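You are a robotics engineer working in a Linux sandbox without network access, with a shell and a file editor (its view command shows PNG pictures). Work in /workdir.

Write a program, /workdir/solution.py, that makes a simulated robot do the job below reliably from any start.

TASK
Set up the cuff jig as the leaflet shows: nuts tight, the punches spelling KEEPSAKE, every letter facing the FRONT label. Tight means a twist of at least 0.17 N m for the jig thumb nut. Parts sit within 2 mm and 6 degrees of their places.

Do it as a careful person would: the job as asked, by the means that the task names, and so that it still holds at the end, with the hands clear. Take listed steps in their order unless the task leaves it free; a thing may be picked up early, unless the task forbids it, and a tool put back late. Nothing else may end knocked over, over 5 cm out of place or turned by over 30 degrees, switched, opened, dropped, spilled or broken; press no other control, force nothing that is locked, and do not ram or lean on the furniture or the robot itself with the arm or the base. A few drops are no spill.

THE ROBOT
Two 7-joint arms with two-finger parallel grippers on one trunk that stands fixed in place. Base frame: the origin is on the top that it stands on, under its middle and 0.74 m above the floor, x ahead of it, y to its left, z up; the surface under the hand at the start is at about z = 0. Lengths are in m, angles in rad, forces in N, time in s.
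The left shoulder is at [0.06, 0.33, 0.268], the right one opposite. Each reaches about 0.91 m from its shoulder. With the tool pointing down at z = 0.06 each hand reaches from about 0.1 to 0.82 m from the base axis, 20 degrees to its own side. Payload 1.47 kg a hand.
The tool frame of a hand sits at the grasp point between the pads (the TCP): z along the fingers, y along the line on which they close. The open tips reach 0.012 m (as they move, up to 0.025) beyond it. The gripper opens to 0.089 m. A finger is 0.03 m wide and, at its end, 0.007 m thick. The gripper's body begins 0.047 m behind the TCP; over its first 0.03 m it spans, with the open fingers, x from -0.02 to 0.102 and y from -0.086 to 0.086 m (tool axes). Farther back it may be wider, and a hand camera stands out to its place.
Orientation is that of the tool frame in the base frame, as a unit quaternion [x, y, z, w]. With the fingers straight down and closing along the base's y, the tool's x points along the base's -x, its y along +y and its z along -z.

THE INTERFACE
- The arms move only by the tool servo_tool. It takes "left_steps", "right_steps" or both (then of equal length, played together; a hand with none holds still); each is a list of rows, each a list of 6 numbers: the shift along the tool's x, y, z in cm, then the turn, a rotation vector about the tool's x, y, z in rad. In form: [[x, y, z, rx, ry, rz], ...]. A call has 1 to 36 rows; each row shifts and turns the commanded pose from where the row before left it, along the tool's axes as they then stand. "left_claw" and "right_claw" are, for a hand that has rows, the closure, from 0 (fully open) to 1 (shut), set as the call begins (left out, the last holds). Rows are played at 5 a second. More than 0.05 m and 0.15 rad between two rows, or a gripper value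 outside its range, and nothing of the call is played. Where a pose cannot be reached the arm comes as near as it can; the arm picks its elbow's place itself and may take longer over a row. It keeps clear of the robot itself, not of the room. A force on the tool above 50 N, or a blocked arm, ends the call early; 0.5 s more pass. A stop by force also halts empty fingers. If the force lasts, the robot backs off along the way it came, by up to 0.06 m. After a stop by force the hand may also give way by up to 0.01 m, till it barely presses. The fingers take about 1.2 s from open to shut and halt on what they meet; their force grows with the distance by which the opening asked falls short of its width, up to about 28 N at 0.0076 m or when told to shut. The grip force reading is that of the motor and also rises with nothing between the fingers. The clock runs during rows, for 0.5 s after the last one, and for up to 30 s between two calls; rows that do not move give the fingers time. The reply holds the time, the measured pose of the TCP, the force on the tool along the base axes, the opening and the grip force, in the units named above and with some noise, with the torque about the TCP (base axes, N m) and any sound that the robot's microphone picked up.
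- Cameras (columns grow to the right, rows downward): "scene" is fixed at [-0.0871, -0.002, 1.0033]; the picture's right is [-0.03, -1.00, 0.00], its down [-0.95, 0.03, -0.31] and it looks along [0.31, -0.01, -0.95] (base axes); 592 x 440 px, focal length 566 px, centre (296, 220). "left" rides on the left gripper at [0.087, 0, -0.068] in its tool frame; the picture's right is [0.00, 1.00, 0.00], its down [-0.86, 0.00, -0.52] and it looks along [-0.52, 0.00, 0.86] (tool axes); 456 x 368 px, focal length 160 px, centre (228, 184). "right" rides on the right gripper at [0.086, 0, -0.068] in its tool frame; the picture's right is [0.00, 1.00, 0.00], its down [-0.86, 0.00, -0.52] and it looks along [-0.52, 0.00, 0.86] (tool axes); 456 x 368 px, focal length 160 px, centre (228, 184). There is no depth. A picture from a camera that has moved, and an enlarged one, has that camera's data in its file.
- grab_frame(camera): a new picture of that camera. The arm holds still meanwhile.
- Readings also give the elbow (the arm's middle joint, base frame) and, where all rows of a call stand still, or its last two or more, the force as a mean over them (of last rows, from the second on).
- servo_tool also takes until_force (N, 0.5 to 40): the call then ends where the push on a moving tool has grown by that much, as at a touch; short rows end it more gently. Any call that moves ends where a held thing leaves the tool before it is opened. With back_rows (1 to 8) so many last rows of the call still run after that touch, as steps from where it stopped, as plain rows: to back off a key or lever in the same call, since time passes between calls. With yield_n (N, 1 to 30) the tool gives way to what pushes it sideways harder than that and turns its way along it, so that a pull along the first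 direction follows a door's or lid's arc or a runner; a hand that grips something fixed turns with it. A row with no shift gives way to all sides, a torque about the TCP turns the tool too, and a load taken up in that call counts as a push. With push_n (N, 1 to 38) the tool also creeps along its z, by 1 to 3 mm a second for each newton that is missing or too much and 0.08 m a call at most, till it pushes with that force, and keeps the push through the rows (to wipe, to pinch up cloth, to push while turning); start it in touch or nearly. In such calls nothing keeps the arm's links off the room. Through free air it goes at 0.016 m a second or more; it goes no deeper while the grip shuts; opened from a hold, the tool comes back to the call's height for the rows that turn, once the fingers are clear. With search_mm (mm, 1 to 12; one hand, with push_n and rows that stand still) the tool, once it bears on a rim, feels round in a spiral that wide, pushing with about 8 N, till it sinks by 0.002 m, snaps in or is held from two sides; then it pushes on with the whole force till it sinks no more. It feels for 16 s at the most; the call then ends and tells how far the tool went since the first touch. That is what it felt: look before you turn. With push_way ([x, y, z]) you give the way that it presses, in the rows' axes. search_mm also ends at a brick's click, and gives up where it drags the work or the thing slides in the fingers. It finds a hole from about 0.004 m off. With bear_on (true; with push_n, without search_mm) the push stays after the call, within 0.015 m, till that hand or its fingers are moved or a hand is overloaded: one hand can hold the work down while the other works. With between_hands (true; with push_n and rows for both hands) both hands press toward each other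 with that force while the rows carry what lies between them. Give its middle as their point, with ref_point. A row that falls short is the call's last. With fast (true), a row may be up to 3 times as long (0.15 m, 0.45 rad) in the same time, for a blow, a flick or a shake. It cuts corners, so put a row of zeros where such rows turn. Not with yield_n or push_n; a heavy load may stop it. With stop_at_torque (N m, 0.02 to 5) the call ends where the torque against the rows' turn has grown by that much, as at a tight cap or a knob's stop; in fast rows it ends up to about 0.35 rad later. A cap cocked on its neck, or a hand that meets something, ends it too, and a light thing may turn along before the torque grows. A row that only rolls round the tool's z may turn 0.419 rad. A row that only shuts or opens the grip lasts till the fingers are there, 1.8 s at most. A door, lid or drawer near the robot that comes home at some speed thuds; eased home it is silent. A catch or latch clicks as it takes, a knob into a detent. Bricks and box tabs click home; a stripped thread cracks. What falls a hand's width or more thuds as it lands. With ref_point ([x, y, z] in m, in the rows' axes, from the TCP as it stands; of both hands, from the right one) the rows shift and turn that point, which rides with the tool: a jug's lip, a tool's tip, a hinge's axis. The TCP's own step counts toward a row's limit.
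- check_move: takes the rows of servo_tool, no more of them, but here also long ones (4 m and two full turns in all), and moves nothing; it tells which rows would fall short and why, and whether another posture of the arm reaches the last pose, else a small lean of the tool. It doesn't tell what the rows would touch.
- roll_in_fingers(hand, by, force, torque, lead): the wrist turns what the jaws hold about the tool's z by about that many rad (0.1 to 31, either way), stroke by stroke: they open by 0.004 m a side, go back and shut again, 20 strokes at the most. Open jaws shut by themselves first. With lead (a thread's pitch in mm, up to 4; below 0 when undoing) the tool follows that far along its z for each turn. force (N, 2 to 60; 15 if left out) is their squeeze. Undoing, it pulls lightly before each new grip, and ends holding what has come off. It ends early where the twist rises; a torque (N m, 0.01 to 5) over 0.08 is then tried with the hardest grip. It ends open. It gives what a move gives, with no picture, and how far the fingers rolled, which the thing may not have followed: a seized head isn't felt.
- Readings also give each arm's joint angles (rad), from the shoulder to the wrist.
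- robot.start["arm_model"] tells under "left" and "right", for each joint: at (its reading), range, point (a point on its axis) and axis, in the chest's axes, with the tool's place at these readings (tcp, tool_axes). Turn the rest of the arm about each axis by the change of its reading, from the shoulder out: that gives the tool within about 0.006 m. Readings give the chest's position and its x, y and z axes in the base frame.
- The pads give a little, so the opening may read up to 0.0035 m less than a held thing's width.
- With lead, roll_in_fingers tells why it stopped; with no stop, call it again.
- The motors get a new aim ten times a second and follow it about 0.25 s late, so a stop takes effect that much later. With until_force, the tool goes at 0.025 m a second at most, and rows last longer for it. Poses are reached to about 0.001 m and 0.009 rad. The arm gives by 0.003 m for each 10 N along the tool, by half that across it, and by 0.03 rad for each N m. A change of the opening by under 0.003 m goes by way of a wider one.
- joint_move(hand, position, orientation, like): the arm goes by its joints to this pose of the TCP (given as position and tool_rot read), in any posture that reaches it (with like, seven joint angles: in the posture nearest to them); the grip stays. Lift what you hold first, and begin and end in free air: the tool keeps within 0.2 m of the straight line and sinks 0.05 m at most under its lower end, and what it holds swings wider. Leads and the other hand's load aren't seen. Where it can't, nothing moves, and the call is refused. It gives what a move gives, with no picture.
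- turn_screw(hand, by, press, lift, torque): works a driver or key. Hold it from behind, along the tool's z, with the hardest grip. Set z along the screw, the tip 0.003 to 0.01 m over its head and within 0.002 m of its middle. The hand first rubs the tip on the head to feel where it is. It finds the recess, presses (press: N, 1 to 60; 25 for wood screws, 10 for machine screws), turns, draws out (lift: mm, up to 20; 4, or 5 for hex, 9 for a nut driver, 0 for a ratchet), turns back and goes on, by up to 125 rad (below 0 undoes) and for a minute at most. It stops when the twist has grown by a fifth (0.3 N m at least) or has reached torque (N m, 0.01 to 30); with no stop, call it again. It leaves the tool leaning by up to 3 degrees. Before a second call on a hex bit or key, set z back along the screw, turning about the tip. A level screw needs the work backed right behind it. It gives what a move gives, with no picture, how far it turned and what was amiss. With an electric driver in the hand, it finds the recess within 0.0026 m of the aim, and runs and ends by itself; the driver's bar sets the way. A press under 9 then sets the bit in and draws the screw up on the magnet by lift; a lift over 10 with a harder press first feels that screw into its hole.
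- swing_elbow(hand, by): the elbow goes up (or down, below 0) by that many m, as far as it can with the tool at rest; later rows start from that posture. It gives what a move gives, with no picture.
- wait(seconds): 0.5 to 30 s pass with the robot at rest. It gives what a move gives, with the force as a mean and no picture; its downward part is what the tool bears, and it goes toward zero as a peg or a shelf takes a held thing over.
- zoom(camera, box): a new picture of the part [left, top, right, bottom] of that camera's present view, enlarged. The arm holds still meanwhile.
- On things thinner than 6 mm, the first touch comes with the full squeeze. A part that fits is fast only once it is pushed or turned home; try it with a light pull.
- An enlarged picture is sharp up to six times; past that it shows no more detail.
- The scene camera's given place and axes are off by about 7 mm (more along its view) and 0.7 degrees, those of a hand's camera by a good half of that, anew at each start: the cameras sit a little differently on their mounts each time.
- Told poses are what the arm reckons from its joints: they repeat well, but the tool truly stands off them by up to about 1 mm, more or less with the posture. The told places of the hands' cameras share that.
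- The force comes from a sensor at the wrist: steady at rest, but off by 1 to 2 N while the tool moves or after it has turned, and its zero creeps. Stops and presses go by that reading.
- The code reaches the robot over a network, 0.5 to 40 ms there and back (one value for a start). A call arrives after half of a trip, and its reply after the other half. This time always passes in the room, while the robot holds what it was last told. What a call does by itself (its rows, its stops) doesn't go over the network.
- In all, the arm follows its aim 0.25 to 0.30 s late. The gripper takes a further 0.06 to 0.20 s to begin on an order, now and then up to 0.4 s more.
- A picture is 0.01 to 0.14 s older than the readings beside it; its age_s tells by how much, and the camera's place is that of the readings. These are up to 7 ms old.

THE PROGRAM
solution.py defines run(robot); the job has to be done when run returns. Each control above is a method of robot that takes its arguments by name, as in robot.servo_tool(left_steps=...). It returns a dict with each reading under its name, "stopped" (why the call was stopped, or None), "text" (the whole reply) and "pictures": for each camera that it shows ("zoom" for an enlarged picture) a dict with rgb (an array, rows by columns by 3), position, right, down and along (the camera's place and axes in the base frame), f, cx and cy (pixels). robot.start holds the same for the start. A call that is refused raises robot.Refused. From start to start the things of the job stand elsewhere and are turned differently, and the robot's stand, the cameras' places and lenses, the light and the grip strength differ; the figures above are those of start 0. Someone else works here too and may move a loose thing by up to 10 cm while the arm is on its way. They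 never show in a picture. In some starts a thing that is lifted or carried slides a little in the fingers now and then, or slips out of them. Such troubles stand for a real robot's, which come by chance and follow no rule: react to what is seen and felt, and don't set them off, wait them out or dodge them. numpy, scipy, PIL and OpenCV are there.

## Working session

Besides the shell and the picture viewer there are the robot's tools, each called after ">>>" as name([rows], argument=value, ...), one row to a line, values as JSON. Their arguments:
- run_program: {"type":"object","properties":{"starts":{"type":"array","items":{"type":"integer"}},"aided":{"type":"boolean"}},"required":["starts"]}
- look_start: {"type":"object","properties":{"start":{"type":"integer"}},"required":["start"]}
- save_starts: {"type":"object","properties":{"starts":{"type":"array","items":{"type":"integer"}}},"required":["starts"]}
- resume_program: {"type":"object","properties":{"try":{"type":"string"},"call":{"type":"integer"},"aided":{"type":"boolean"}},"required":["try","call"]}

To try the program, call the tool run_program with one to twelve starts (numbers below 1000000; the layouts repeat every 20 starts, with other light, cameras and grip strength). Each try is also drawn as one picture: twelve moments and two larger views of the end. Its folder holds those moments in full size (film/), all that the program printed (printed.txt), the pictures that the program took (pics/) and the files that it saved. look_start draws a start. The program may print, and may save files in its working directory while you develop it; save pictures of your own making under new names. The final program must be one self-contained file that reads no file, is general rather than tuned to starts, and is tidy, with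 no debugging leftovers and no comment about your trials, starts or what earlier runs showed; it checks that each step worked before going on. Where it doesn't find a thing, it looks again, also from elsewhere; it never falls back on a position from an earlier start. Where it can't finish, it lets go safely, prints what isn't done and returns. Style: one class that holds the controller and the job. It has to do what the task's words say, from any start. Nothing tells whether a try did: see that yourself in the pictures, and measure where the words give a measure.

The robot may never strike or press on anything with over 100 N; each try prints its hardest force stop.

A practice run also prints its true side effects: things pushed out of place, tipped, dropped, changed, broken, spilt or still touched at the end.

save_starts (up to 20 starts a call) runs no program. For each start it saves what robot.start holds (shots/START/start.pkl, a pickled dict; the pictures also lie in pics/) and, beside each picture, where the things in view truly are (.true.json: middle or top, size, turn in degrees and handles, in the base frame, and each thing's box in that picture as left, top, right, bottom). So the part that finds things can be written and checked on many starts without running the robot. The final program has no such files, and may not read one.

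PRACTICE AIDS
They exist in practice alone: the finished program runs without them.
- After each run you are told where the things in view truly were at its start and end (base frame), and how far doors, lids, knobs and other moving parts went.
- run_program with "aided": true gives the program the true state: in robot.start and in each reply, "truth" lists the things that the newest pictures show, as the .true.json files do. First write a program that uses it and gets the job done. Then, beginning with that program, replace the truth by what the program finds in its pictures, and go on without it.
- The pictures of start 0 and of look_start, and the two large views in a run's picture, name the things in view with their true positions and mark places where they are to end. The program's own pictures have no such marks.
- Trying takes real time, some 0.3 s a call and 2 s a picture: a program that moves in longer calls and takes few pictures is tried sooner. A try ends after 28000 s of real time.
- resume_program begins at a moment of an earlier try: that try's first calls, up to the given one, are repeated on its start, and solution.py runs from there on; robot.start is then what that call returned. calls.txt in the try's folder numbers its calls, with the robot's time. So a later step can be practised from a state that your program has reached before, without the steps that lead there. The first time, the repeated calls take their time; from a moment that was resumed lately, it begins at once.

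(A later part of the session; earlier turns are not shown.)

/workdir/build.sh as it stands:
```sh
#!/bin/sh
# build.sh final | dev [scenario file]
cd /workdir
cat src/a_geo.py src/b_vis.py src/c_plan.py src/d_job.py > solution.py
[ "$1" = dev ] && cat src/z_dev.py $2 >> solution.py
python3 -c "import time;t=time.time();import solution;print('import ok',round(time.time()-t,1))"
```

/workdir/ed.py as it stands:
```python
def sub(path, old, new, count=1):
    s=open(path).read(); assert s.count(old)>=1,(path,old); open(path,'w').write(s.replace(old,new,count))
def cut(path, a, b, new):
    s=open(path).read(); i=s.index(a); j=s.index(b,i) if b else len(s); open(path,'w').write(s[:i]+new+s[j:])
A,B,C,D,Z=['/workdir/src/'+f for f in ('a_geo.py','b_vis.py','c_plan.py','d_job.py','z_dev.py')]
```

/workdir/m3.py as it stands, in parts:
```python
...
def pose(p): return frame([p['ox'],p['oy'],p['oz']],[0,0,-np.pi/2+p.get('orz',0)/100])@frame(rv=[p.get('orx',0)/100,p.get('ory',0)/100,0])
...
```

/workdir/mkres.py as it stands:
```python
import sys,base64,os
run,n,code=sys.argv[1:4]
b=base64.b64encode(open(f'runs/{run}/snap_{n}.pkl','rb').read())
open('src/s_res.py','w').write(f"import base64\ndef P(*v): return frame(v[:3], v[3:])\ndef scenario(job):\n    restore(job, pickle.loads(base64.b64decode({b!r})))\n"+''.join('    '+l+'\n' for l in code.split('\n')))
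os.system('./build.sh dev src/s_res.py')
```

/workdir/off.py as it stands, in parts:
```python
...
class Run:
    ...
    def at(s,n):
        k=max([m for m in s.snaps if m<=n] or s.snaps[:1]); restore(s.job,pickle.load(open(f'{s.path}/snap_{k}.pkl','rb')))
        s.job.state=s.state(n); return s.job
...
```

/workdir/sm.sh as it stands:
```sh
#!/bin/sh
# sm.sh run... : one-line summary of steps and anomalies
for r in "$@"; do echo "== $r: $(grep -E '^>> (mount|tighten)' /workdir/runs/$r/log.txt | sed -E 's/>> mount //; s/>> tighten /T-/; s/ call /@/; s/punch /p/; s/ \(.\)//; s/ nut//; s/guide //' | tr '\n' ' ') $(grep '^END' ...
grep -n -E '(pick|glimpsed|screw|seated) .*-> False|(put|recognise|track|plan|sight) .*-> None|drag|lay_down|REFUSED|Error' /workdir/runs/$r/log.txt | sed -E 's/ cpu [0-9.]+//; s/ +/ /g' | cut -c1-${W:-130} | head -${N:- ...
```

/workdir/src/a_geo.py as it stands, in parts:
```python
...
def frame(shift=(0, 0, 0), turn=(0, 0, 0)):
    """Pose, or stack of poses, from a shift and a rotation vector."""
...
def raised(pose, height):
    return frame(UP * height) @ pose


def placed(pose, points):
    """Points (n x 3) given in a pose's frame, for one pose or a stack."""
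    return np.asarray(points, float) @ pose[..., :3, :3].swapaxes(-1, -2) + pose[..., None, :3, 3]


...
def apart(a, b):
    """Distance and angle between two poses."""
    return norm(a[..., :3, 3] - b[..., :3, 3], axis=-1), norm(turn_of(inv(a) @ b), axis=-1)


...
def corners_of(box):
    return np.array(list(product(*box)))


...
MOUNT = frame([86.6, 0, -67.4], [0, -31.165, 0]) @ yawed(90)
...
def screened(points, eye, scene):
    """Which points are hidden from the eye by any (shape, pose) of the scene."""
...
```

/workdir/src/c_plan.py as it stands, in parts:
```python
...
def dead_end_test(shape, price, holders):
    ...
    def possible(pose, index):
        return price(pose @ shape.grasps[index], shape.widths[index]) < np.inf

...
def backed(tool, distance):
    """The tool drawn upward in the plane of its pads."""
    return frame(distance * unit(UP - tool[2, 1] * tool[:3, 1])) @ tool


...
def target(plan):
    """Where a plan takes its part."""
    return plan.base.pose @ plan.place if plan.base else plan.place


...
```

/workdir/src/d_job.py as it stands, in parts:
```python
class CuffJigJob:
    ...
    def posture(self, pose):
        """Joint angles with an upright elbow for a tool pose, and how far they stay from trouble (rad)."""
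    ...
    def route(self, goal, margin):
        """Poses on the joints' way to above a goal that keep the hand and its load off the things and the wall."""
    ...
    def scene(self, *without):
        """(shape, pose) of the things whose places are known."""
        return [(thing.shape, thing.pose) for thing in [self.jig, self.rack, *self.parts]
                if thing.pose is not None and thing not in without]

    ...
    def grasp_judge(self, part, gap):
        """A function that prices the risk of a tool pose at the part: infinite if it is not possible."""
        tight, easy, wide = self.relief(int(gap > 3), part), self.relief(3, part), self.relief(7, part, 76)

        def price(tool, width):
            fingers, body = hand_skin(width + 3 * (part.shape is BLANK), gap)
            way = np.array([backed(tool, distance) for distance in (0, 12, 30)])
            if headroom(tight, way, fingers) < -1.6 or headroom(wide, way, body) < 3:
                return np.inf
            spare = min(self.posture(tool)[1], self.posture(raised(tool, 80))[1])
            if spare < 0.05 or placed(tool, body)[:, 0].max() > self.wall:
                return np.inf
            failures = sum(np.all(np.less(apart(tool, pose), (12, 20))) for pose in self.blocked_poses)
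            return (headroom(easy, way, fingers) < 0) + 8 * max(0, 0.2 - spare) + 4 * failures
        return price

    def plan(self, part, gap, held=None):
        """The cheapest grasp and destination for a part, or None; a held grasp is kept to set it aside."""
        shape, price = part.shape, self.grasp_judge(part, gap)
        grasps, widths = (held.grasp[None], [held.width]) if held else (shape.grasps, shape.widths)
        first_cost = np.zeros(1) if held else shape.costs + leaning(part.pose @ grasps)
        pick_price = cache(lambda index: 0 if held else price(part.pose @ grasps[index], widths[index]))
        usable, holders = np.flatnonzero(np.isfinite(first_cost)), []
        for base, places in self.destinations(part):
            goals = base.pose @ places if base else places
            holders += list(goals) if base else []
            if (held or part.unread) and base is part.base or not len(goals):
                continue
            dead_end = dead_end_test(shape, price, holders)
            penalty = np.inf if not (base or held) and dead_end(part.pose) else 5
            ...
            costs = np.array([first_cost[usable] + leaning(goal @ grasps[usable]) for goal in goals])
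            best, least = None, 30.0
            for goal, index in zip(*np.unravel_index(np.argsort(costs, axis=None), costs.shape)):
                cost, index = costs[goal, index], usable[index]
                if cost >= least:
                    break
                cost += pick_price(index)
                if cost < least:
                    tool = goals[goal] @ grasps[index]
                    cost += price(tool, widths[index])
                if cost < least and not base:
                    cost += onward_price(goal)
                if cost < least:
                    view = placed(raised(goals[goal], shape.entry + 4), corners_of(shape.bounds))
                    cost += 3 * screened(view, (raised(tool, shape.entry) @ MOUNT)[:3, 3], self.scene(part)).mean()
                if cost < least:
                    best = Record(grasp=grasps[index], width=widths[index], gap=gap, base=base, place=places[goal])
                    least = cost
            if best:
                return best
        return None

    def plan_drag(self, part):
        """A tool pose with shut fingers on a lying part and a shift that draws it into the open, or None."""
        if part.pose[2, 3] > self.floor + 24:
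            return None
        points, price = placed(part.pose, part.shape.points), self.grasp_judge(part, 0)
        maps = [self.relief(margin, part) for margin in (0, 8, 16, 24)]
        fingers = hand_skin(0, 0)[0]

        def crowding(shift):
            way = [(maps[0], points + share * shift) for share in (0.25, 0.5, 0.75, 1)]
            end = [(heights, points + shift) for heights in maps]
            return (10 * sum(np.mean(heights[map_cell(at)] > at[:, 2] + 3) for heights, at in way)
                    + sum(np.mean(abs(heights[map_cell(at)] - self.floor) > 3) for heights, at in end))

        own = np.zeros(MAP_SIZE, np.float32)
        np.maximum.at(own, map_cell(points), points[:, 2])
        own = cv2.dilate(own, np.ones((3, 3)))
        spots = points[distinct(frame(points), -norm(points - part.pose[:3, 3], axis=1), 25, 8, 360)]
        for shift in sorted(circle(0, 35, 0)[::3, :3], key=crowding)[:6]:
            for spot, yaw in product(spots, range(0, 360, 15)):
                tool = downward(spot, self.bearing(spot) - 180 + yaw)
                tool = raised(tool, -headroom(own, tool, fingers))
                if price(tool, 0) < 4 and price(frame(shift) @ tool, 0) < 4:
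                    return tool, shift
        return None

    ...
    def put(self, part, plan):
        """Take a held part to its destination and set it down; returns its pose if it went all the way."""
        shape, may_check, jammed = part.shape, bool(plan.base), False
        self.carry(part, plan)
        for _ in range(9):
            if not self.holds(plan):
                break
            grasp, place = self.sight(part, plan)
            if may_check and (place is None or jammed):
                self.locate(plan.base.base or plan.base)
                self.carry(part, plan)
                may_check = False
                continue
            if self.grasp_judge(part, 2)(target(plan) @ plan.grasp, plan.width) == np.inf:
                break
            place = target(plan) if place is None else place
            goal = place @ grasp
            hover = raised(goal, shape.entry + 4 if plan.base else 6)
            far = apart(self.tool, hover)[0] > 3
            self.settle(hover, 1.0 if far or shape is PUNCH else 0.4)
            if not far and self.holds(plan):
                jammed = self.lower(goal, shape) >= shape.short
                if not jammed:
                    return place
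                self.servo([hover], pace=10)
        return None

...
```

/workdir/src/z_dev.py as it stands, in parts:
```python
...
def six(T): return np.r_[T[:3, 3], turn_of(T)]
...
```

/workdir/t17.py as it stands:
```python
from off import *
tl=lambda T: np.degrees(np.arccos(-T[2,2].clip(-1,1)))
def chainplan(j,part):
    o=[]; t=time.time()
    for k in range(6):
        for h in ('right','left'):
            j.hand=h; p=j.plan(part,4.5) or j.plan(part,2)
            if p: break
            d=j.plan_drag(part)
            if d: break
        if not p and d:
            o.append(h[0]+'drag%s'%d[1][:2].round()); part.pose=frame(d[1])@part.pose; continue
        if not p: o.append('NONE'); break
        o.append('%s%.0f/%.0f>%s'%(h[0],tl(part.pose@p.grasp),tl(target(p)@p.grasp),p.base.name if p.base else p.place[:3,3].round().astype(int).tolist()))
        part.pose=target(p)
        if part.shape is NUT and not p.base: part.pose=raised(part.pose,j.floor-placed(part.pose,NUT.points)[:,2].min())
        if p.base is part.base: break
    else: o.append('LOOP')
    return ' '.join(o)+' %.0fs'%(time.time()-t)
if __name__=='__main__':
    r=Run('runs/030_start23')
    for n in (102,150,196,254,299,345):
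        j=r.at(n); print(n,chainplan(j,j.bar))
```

```bash
cd /workdir && cat > t26.py <<'E'
exec(open('off.py').read())
r=Run('runs/036_start103'); j=r.at(21); p=j.bar
print(j.arms['right']['range'], j.wall)
for k in range(5):
    plan=j.plan(p,4.5) or j.plan(p,2)
    if not plan: break
    tool=p.pose@plan.grasp; above=backed(tool,32); end=j.route(above,30)[-1]
    print('tool',tool[:3,3],'z',tool[:3,2],'x',tool[:3,0],plan.base and plan.base.name,six(plan.place))
    for T in (tool,raised(tool,80),end): q,s=j.posture(T); print('   ',T[:3,3],q,round(s,2))
    j.blocked_poses+=[tool]*8
E
python3 t26.py; cat t19.py
```

```text
[[-3.05433, 3.05433], [-2.02458, 2.05949], [-3.05433, 3.05433], [-0.05236, 3.15905], [-3.05433, 3.05433], [-1.65806, 3.10669], [-3.05433, 3.05433]] 618.1428747494658
tool [347.91  59.7  126.79] z [-0.   -0.87 -0.5 ] x [-0.   -0.5   0.87] jig [  0.   0.  44.   0.   0. 180.]
    [347.91  59.7  126.79] [ 1.15  1.03  0.    0.94 -0.43  2.13  2.69] 0.17
    [347.91  59.7  206.79] [ 1.16  0.97  0.    0.83 -0.47  2.29  2.6 ] 0.25
    [347.91  59.7  297.23] [ 1.19  1.16  0.    0.26 -0.69  2.62  2.32] -1.0
tool [347.91  59.7  126.79] z [-0.   -0.87 -0.5 ] x [ 0.    0.5  -0.87] None [ 284.   -282.     18.52    0.      0.     90.  ]
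    [347.91  59.7  126.79] [ 1.15  1.03  0.    0.94 -0.43  2.13 -0.46] 0.44
    [347.91  59.7  206.79] [ 1.16  0.97  0.    0.83 -0.47  2.29 -0.54] 0.33
    [347.91  59.7  291.26] [ 1.19  1.15  0.    0.3  -0.68  2.6  -0.8 ] -1.0
tool [347.91  59.7  106.79] z [-0.   -0.87 -0.5 ] x [ 0.    0.5  -0.87] None [ 284.   -282.     18.52    0.      0.     90.  ]
    [347.91  59.7  106.79] [ 1.15  1.06  0.    0.95 -0.42  2.1  -0.44] 0.45
    [347.91  59.7  186.79] [ 1.16  0.98  0.    0.87 -0.46  2.24 -0.51] 0.37
    [347.91  59.7  291.26] [ 1.19  1.15  0.    0.3  -0.68  2.6  -0.8 ] -1.0
tool [347.91  59.7  146.79] z [-0.   -0.87 -0.5 ] x [ 0.    0.5  -0.87] None [380.    54.    18.52  -0.    -0.   -90.  ]
    [347.91  59.7  146.79] [ 1.15  1.01  0.    0.93 -0.44  2.16 -0.47] 0.43
    [347.91  59.7  226.79] [ 1.16  0.97  0.    0.78 -0.49  2.34 -0.57] 0.28
    [347.91  59.7  291.26] [ 1.19  1.15  0.    0.3  -0.68  2.6  -0.8 ] -1.0
tool [347.91  59.7  146.79] z [-0.   -0.87 -0.5 ] x [-0.   -0.5   0.87] None [ 284.   -186.     18.52    0.      0.     90.  ]
    [347.91  59.7  146.79] [ 1.15  1.01  0.    0.93 -0.44  2.16  2.67] 0.19
    [347.91  59.7  226.79] [ 1.16  0.97  0.    0.78 -0.49  2.34  2.57] 0.28
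    [347.91  59.7  297.24] [ 1.19  1.16  0.    0.27 -0.69  2.62  2.32] -1.0
from t17 import *
from multiprocessing import Pool
r=Run('runs/026_start60'); L=open('runs/026_start60/log.txt').read()
def case(k):
    rng=np.random.default_rng(k)
    name=['guide bar','left nut','right nut','punch 1','punch 4','punch 8'][k%6]
    j=r.at(int(re.search(r'mount %s.* call (\d+)'%name,L)[1])); j.wall=615
    part=[p for p in j.parts if p.name.startswith(name)][0]; sh=part.shape
    st={id(BAR):[[0,0,0],[180,0,0],[90,0,0],[-90,0,0]],id(NUT):[[0,0,0],[180,0,0],[90,0,0]]}.get(id(sh))
    S=frame(turn=st[rng.integers(len(st))]) if st else PUNCH.stances[0][rng.integers(4)]
    H=j.relief(1,part)
    while 1:
        T=frame([rng.uniform(140,410),rng.uniform(-400,160),0],[0,0,rng.uniform(-180,180)])@S
        T=raised(T,j.floor-placed(T,sh.points)[:,2].min())
        if headroom(H,T,sh.points)>-1.5: break
    part.pose=T
    return '%d %s %s zaxis %s: '%(k,name,T[:2,3].round(),T[:3,2].round(1))+chainplan(j,part)
if __name__=='__main__':
    with Pool(os.cpu_count()) as p:
        for s in p.imap(case,range(int(sys.argv[1]),int(sys.argv[2]))): print(s,flush=True)
```

```bash
cd /workdir && cat t17.py; (time python3 t19.py 0 60 > /tmp/chain_old.txt) 2>&1 | grep real; cat > /tmp/e7.py <<'E'
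import sys; sys.path.insert(0,'/workdir')
from ed import *
sub(C,"return price(pose @ shape.grasps[index], shape.widths[index]) < np.inf","return price(pose, shape.grasps[index], shape.widths[index]) < np.inf")
sub(D,'''prices the risk of a tool pose at the part: infinite if it is not possible."""''','''prices the risk of a grasp on the part at a pose: infinite if it is not possible."""''')
sub(D,'''        def price(tool, width):
''','''        def price(pose, grasp, width):
            tool, top = pose @ grasp, placed(pose, corners_of(part.shape.bounds))[:, 2].max()
''')
sub(D,"self.posture(raised(tool, 80))[1])","self.posture(raised(tool, 80 + max(top - tool[2, 3], 0)))[1])")
sub(D,"failures = sum(np.all(np.less(apart(tool, pose), (12, 20))) for pose in self.blocked_poses)","failures = sum(np.all(np.less(apart(tool, other), (12, 20))) for other in self.blocked_poses)")
sub(D,"+ 4 * failures","+ 4 * failures ** 2")
sub(D,"price(part.pose @ grasps[index], widths[index]))","price(part.pose, grasps[index], widths[index]))")
sub(D,'''                    tool = goals[goal] @ grasps[index]
                    cost += price(tool, widths[index])
''','''                    cost += price(goals[goal], grasps[index], widths[index])
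''')
sub(D,'''                    cost += 3 * screened(view, (raised(tool, shape.entry) @ MOUNT)[:3, 3], self.scene(part)).mean()
''','''                    eye = (raised(goals[goal], shape.entry) @ grasps[index] @ MOUNT)[:3, 3]
                    cost += 3 * screened(view, eye, self.scene(part)).mean()
''')
sub(D,'''                if price(tool, 0) < 4 and price(frame(shift) @ tool, 0) < 4:
''','''                if all(price(pose, inv(part.pose) @ tool, 0) < 4 for pose in (part.pose, frame(shift) @ part.pose)):
''')
sub(D,"self.grasp_judge(part, 2)(target(plan) @ plan.grasp, plan.width)","self.grasp_judge(part, 2)(target(plan), plan.grasp, plan.width)")
E
python3 /tmp/e7.py; python3 t26.py; (time python3 t19.py 0 60 > /tmp/chain_new.txt) 2>&1 | grep real; diff <(sed -E 's/[0-9.]+s//g' /tmp/chain_old.txt) <(sed -E 's/[0-9.]+s//g' /tmp/chain_new.txt) | cut -c1-260 | head -30
```

```text
from off import *
tl=lambda T: np.degrees(np.arccos(-T[2,2].clip(-1,1)))
def chainplan(j,part):
    o=[]; t=time.time()
    for k in range(6):
        for h in ('right','left'):
            j.hand=h; p=j.plan(part,4.5) or j.plan(part,2)
            if p: break
            d=j.plan_drag(part)
            if d: break
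        if not p and d:
            o.append(h[0]+'drag%s'%d[1][:2].round()); part.pose=frame(d[1])@part.pose; continue
        if not p: o.append('NONE'); break
        o.append('%s%.0f/%.0f>%s'%(h[0],tl(part.pose@p.grasp),tl(target(p)@p.grasp),p.base.name if p.base else p.place[:3,3].round().astype(int).tolist()))
        part.pose=target(p)
        if part.shape is NUT and not p.base: part.pose=raised(part.pose,j.floor-placed(part.pose,NUT.points)[:,2].min())
        if p.base is part.base: break
    else: o.append('LOOP')
    return ' '.join(o)+' %.0fs'%(time.time()-t)
if __name__=='__main__':
    r=Run('runs/030_start23')
    for n in (102,150,196,254,299,345):
        j=r.at(n); print(n,chainplan(j,j.bar))
real	4m10.552s
[[-3.05433, 3.05433], [-2.02458, 2.05949], [-3.05433, 3.05433], [-0.05236, 3.15905], [-3.05433, 3.05433], [-1.65806, 3.10669], [-3.05433, 3.05433]] 618.1428747494658
tool [347.91  58.74 134.55] z [-0.   -0.71 -0.71] x [ 0.    0.71 -0.71] None [380.    54.    18.52  -0.    -0.   -90.  ]
    [347.91  58.74 134.55] [ 1.11  0.74  0.    1.32 -0.33  1.8  -0.42] 0.82
    [347.91  58.74 214.55] [ 1.11  0.68  0.    1.2  -0.34  1.98 -0.47] 0.7
    [347.91  58.74 286.03] [ 1.12  0.68  0.    0.98 -0.38  2.17 -0.55] 0.48
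tool [347.91  58.74 154.55] z [-0.   -0.71 -0.71] x [ 0.    0.71 -0.71] None [380.    54.    18.52  -0.    -0.   -90.  ]
    [347.91  58.74 154.55] [ 1.11  0.72  0.    1.3  -0.33  1.84 -0.43] 0.8
    [347.91  58.74 234.55] [ 1.12  0.67  0.    1.15 -0.35  2.03 -0.49] 0.65
    [347.91  58.74 286.03] [ 1.12  0.68  0.    0.98 -0.38  2.17 -0.55] 0.48
tool [347.91  58.74 114.55] z [-0.   -0.71 -0.71] x [ 0.    0.71 -0.71] None [380.    54.    18.52  -0.    -0.   -90.  ]
    [347.91  58.74 114.55] [ 1.11  0.76  0.    1.34 -0.33  1.76 -0.4 ] 0.84
    [347.91  58.74 194.55] [ 1.11  0.69  0.    1.24 -0.34  1.93 -0.46] 0.74
    [347.91  58.74 285.72] [ 1.12  0.68  0.    0.99 -0.38  2.17 -0.55] 0.49
tool [347.91  58.74 174.55] z [-0.   -0.71 -0.71] x [ 0.    0.71 -0.71] None [380.    54.    18.52  -0.    -0.   -90.  ]
    [347.91  58.74 174.55] [ 1.11  0.7   0.    1.27 -0.34  1.89 -0.44] 0.77
    [347.91  58.74 254.55] [ 1.12  0.67  0.    1.09 -0.36  2.08 -0.51] 0.59
    [347.91  58.74 286.03] [ 1.12  0.68  0.    0.98 -0.38  2.17 -0.55] 0.48
tool [347.91  58.74  94.55] z [-0.   -0.71 -0.71] x [ 0.    0.71 -0.71] None [380.    54.    18.52  -0.    -0.   -90.  ]
    [347.91  58.74  94.55] [ 1.1   0.79  0.    1.35 -0.33  1.72 -0.39] 0.85
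    [347.91  58.74 174.55] [ 1.11  0.7   0.    1.27 -0.34  1.89 -0.44] 0.77
    [347.91  58.74 285.7 ] [ 1.12  0.68  0.    0.99 -0.38  2.17 -0.55] 0.49
real	4m31.780s
```

```bash
cd /workdir && wc -l /tmp/chain_*.txt; grep -c -E "NONE|LOOP" /tmp/chain_*.txt; grep bar /tmp/chain_new.txt | cut -c1-200; python3 mkres.py 033_start103 172 'job.bar.pose = P(348,46,114.5,-69.3,69.3,69.3)
job.grip(89)
job.locate(job.jig)
job.locate(job.bar)
for _ in range(6):
    if not job.bar.mounted: job.mount(job.bar)'
```

```text
  60 /tmp/chain_new.txt
  60 /tmp/chain_old.txt
 120 total
/tmp/chain_new.txt:2
/tmp/chain_old.txt:2
0 guide bar [337. -96.] zaxis [-0.4 -0.9  0. ]: r45/45>[276, -202, 114] r75/15>jig 2s
3 punch 1 [298.  13.] zaxis [0.3 1.  0. ]: r0/0>[348, 54, 13] r45/45>rack r0/0>guide bar 1s
4 punch 4 [ 304. -189.] zaxis [0.9 0.3 0. ]: r0/0>[268, -50, 13] r45/45>rack r0/0>guide bar 2s
5 punch 8 [ 358. -111.] zaxis [-1.  -0.2  0. ]: r0/0>[348, 54, 13] r30/60>rack r0/0>guide bar 4s
6 guide bar [404.  63.] zaxis [ 0.  0. -1.]: r30/60>[276, -202, 114] r75/15>jig 1s
9 punch 1 [333. 113.] zaxis [0.8 0.6 0. ]: r0/0>[348, 54, 13] r45/45>rack r0/0>guide bar 1s
10 punch 4 [ 278. -324.] zaxis [ 0.9 -0.4  0. ]: r0/0>[276, -122, 13] r45/45>rack r0/0>guide bar 3s
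11 punch 8 [275. -63.] zaxis [-0.2  1.   0. ]: rdrag[35.  0.] r45/45>rack r0/0>guide bar 4s
12 guide bar [ 396. -294.] zaxis [-0.9  0.4  0. ]: r30/60>[364, -298, 114] r75/15>jig 1s
15 punch 1 [ 360. -207.] zaxis [-0.3  1.   0. ]: r45/45>rack r0/0>guide bar 1s
16 punch 4 [ 256. -347.] zaxis [-0.8 -0.6  0. ]: r15/15>[348, 54, 13] r45/45>rack r0/0>guide bar 2s
17 punch 8 [305.  12.] zaxis [-0.1  1.   0. ]: r0/0>[348, 54, 13] r30/60>rack r0/0>guide bar 3s
18 guide bar [339. -23.] zaxis [-0.7  0.7  0. ]: r15/75>[364, -298, 114] r75/15>jig 2s
21 punch 1 [310. 149.] zaxis [-0.5 -0.9  0. ]: r0/0>[348, 54, 13] r45/45>rack r0/0>guide bar 1s
22 punch 4 [ 194. -350.] zaxis [ 0.8 -0.6  0. ]: r15/15>[348, 54, 13] r45/45>rack r0/0>guide bar 2s
23 punch 8 [ 313. -328.] zaxis [-0.7  0.8  0. ]: r0/0>[348, 54, 13] r45/45>rack r0/0>guide bar 3s
24 guide bar [333.  11.] zaxis [-0.  0. -1.]: r15/75>[364, -298, 114] r75/15>jig 2s
27 punch 1 [ 225. -332.] zaxis [-0.9 -0.4  0. ]: r15/15>[348, 54, 13] r45/45>guide bar 1s
28 punch 4 [379.  29.] zaxis [-0.2  1.   0. ]: r45/45>rack r0/0>guide bar 1s
29 punch 8 [ 277. -109.] zaxis [-1.  -0.1  0. ]: r0/0>[348, 54, 13] r45/45>rack r0/0>guide bar 4s
30 guide bar [351.  86.] zaxis [0. 0. 1.]: r0/0>jig 0s
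33 punch 1 [ 299. -199.] zaxis [1. 0. 0.]: r0/0>[276, -122, 13] r45/45>rack r0/0>guide bar 1s
34 punch 4 [ 375. -264.] zaxis [ 0.8 -0.6  0. ]: r0/0>[348, 54, 13] r45/45>rack r0/0>guide bar 2s
35 punch 8 [ 166. -400.] zaxis [-0.3 -1.   0. ]: r30/60>rack r0/0>guide bar 1s
36 guide bar [ 392. -279.] zaxis [-0. -0. -1.]: r30/60>[276, -202, 114] r75/15>jig 2s
39 punch 1 [ 286. -324.] zaxis [-0.9 -0.3  0. ]: r15/15>[348, 54, 13] r45/45>rack r0/0>guide bar 2s
40 punch 4 [327. 127.] zaxis [-0.4  0.9  0. ]: r30/30>[348, 54, 13] r45/45>rack r0/0>guide bar 2s
41 punch 8 [ 347. -329.] zaxis [0.9 0.5 0. ]: r0/0>[348, 54, 13] r30/60>rack r0/0>guide bar 4s
42 guide bar [ 362. -152.] zaxis [0. 0. 1.]: r0/0>jig 0s
45 punch 1 [ 301. -171.] zaxis [ 0.9 -0.5  0. ]: r0/0>[276, -122, 13] r45/45>rack r0/0>guide bar 1s
47 punch 8 [ 343. -139.] zaxis [-0.6  0.8  0. ]: r30/60>rack r0/0>guide bar 1s
48 guide bar [ 301. -112.] zaxis [0. 0. 1.]: r0/0>jig 0s
51 punch 1 [ 223. -257.] zaxis [-1.   0.2  0. ]: r15/15>[348, 54, 13] r45/45>rack r0/0>guide bar 2s
52 punch 4 [ 295. -109.] zaxis [-0.  1.  0.]: r0/0>[276, -122, 13] r45/45>rack r0/0>guide bar 3s
53 punch 8 [ 334. -215.] zaxis [0.4 0.9 0. ]: r30/60>rack r0/0>guide bar 1s
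54 guide bar [362. 129.] zaxis [-0.  0. -1.]: r30/60>[276, -202, 114] r75/15>jig 1s
57 punch 1 [ 246. -312.] zaxis [-0.4 -0.9  0. ]: r45/45>guide bar 0s
58 punch 4 [ 378. -264.] zaxis [-1.   0.3  0. ]: r45/45>rack r0/0>guide bar 1s
59 punch 8 [ 363. -335.] zaxis [-0.7 -0.7  0. ]: r45/45>rack r0/0>guide bar 2s
import ok 0.9
```

>>> resume_program(try="032_start103", call=270, aided=true)

```text
start 103: the program ran to its end; ended at 703 s after 110 calls; force stops 0; side effects: none; picture: runs/037_start103/film.png
truly, at the start (base frame, m): copper cuff blank middle [0.335, -0.12, 0.021], turned -90.0 degrees; blue guide bar middle [0.438, -0.333, 0.01], turned -89.0 degrees; cuff punch middle [0.26, 0.113, 0.047], turned -90.0 degrees; cuff punch middle [0.2, 0.147, 0.047], turned -90.0 degrees; cuff punch middle [0.26, 0.045, 0.047], turned -90.0 degrees; cuff punch middle [0.2, 0.079, 0.047], turned -90.0 degrees; cuff punch middle [0.26, 0.147, 0.047], turned -90.0 degrees; cuff punch middle [0.2, 0.113, 0.047], turned -90.0 degrees; cuff punch middle [0.2, 0.045, 0.047], turned -90.0 degrees; cuff punch middle [0.26, 0.079, 0.047], turned -90.0 degrees; jig thumb nut middle [0.232, -0.266, 0.015], turned -105.0 degrees; jig thumb nut middle [0.218, -0.345, 0.015], turned 103.0 degrees; cuff jig leaflet middle [0.546, -0.118, 0.133], turned -89.0 degrees; grey work board middle [0.275, -0.12, 0.015], turned -90.0 degrees; cuff jig middle [0.2, -0.12, 0.042], turned -90.0 degrees
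truly, at the end (base frame, m): copper cuff blank middle [0.2, -0.12, 0.036], turned 90.0 degrees; blue guide bar middle [0.2, -0.12, 0.052], turned 90.0 degrees; cuff punch middle [0.26, 0.113, 0.047], turned -90.0 degrees; cuff punch middle [0.2, 0.147, 0.047], turned -90.0 degrees; cuff punch middle [0.26, 0.045, 0.047], turned -90.0 degrees; cuff punch middle [0.2, 0.079, 0.047], turned -90.0 degrees; cuff punch middle [0.26, 0.147, 0.047], turned -90.0 degrees; cuff punch middle [0.2, 0.113, 0.047], turned -90.0 degrees; cuff punch middle [0.2, 0.045, 0.047], turned -90.0 degrees; cuff punch middle [0.26, 0.079, 0.047], turned -90.0 degrees; jig thumb nut middle [0.232, -0.266, 0.015], turned -105.0 degrees; jig thumb nut middle [0.218, -0.345, 0.015], turned 103.0 degrees; cuff jig middle [0.2, -0.12, 0.042], turned -90.0 degrees; grey work board middle [0.275, -0.12, 0.015], turned -90.0 degrees; cuff jig leaflet middle [0.546, -0.118, 0.133], turned -89.0 degrees
```

```bash
cd /workdir && ./sm.sh 037_start103; ./build.sh dev src/s_102.py
```

```text
== 037_start103: bar@21 bar@65  END 703.0 [('left nut', False), ('right nut', False), ('punc
88: seated guide bar -> False [-174.3 180.2 -34.3 0. 0.1 -0.1]
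import ok 1.6
```

>>> resume_program(try="032_start102", call=653, aided=true)

```text
start 102: the program ran to its end; ended at 1844 s after 190 calls; force stops 0; side effects: none; picture: runs/038_start102/film.png
truly, at the start (base frame, m): copper cuff blank middle [0.335, -0.12, 0.021], turned -90.0 degrees; blue guide bar middle [0.352, -0.399, 0.018], turned -90.0 degrees; cuff punch middle [0.26, 0.113, 0.047], turned -90.0 degrees; cuff punch middle [0.2, 0.147, 0.047], turned -90.0 degrees; cuff punch middle [0.26, 0.045, 0.047], turned -90.0 degrees; cuff punch middle [0.2, 0.079, 0.047], turned -90.0 degrees; cuff punch middle [0.26, 0.147, 0.047], turned -90.0 degrees; cuff punch middle [0.2, 0.113, 0.047], turned -90.0 degrees; cuff punch middle [0.2, 0.045, 0.047], turned -90.0 degrees; cuff punch middle [0.26, 0.079, 0.047], turned -90.0 degrees; jig thumb nut middle [0.221, -0.291, 0.015], turned -64.0 degrees; jig thumb nut middle [0.235, -0.355, 0.015], turned -90.0 degrees; cuff jig leaflet middle [0.536, -0.106, 0.133], turned -91.0 degrees; grey work board middle [0.275, -0.12, 0.015], turned -90.0 degrees; cuff jig middle [0.2, -0.12, 0.042], turned -90.0 degrees
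truly, at the end (base frame, m): blue guide bar middle [0.2, -0.119, 0.052], turned -90.0 degrees; cuff punch middle [0.2, -0.155, 0.072], turned -90.0 degrees; cuff punch middle [0.2, -0.169, 0.072], turned -90.0 degrees; cuff punch middle [0.2, -0.084, 0.072], turned -90.0 degrees; cuff punch middle [0.2, -0.112, 0.072], turned -90.0 degrees; cuff punch middle [0.2, -0.127, 0.072], turned -89.0 degrees; cuff punch middle [0.2, -0.14, 0.072], turned -90.0 degrees; cuff punch middle [0.2, -0.07, 0.072], turned -90.0 degrees; cuff punch middle [0.2, -0.099, 0.072], turned -90.0 degrees; jig thumb nut middle [0.2, -0.028, 0.069], turned 12.0 degrees; jig thumb nut middle [0.2, -0.212, 0.069], turned -91.0 degrees; cuff jig middle [0.2, -0.12, 0.042], turned -90.0 degrees; grey work board middle [0.275, -0.12, 0.015], turned -90.0 degrees; cuff jig leaflet middle [0.536, -0.106, 0.133], turned -91.0 degrees
```

```bash
cd /workdir && ./sm.sh 038_start102 | sed 's/None, //g'; grep illegible runs/038_start102/log.txt | cut -c1-170
```

```text
== 038_start102: p6@32 p6@67 p6@100 p7@135 p8@153  END 1843.6 [] [np.True_, np.True_]
16: recognise punch 6 (A) -> None [0.61, 0.58, 0.51, 0.38, 0.45, 0.62, 0.57, 0.52] 
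21: recognise punch 6 (A) -> None [0.46, 0.49, 0.43, 0.54, 0.27, 0.43, 0.45, 0.52] 
35: recognise punch 6 (A) -> None [0.65, 0.65, 0.64, 0.53] 
40: recognise punch 6 (A) -> None [0.8, 0.8, 0.8, 0.69] 
70: seated punch 6 (A) -> False [-194.9 147. -57.6 -69.1 -69.2 69.5]
88: recognise punch 6 (A) -> None [0.71] 
95: seated punch 6 (A) -> False [-195.4 147.8 -58. 70.5 -68.3 -70.9]
129: seated punch 6 (A) -> False [-220.4 59.6 -23.5 0. 0.2 0.1]
148: seated punch 6 (A) -> False [-220.7 60.4 -23.7 0.3 0.2 0.9]
   illegible punch 6 (A) -> None [0.46, 0.49, 0.43, 0.54, 0.27]  cpu 0.4
   illegible punch 6 (A) -> [187.2   0.6  13.  -69.8 -69.   68.2] [None, 0.8] ERR [ 1.2 -0.4  0. ] tilt 90/90.4 cpu 0.1
```

```bash
cd /workdir && grep -E "NONE|LOOP" /tmp/chain_new.txt; cp -r src src_v7; ./build.sh dev
```

```text
38 right nut [207.   3.] zaxis [0. 0. 1.]: NONE 215s
46 punch 4 [ 161. -247.] zaxis [ 0.7 -0.7  0. ]: NONE 13s
import ok 2.1
```

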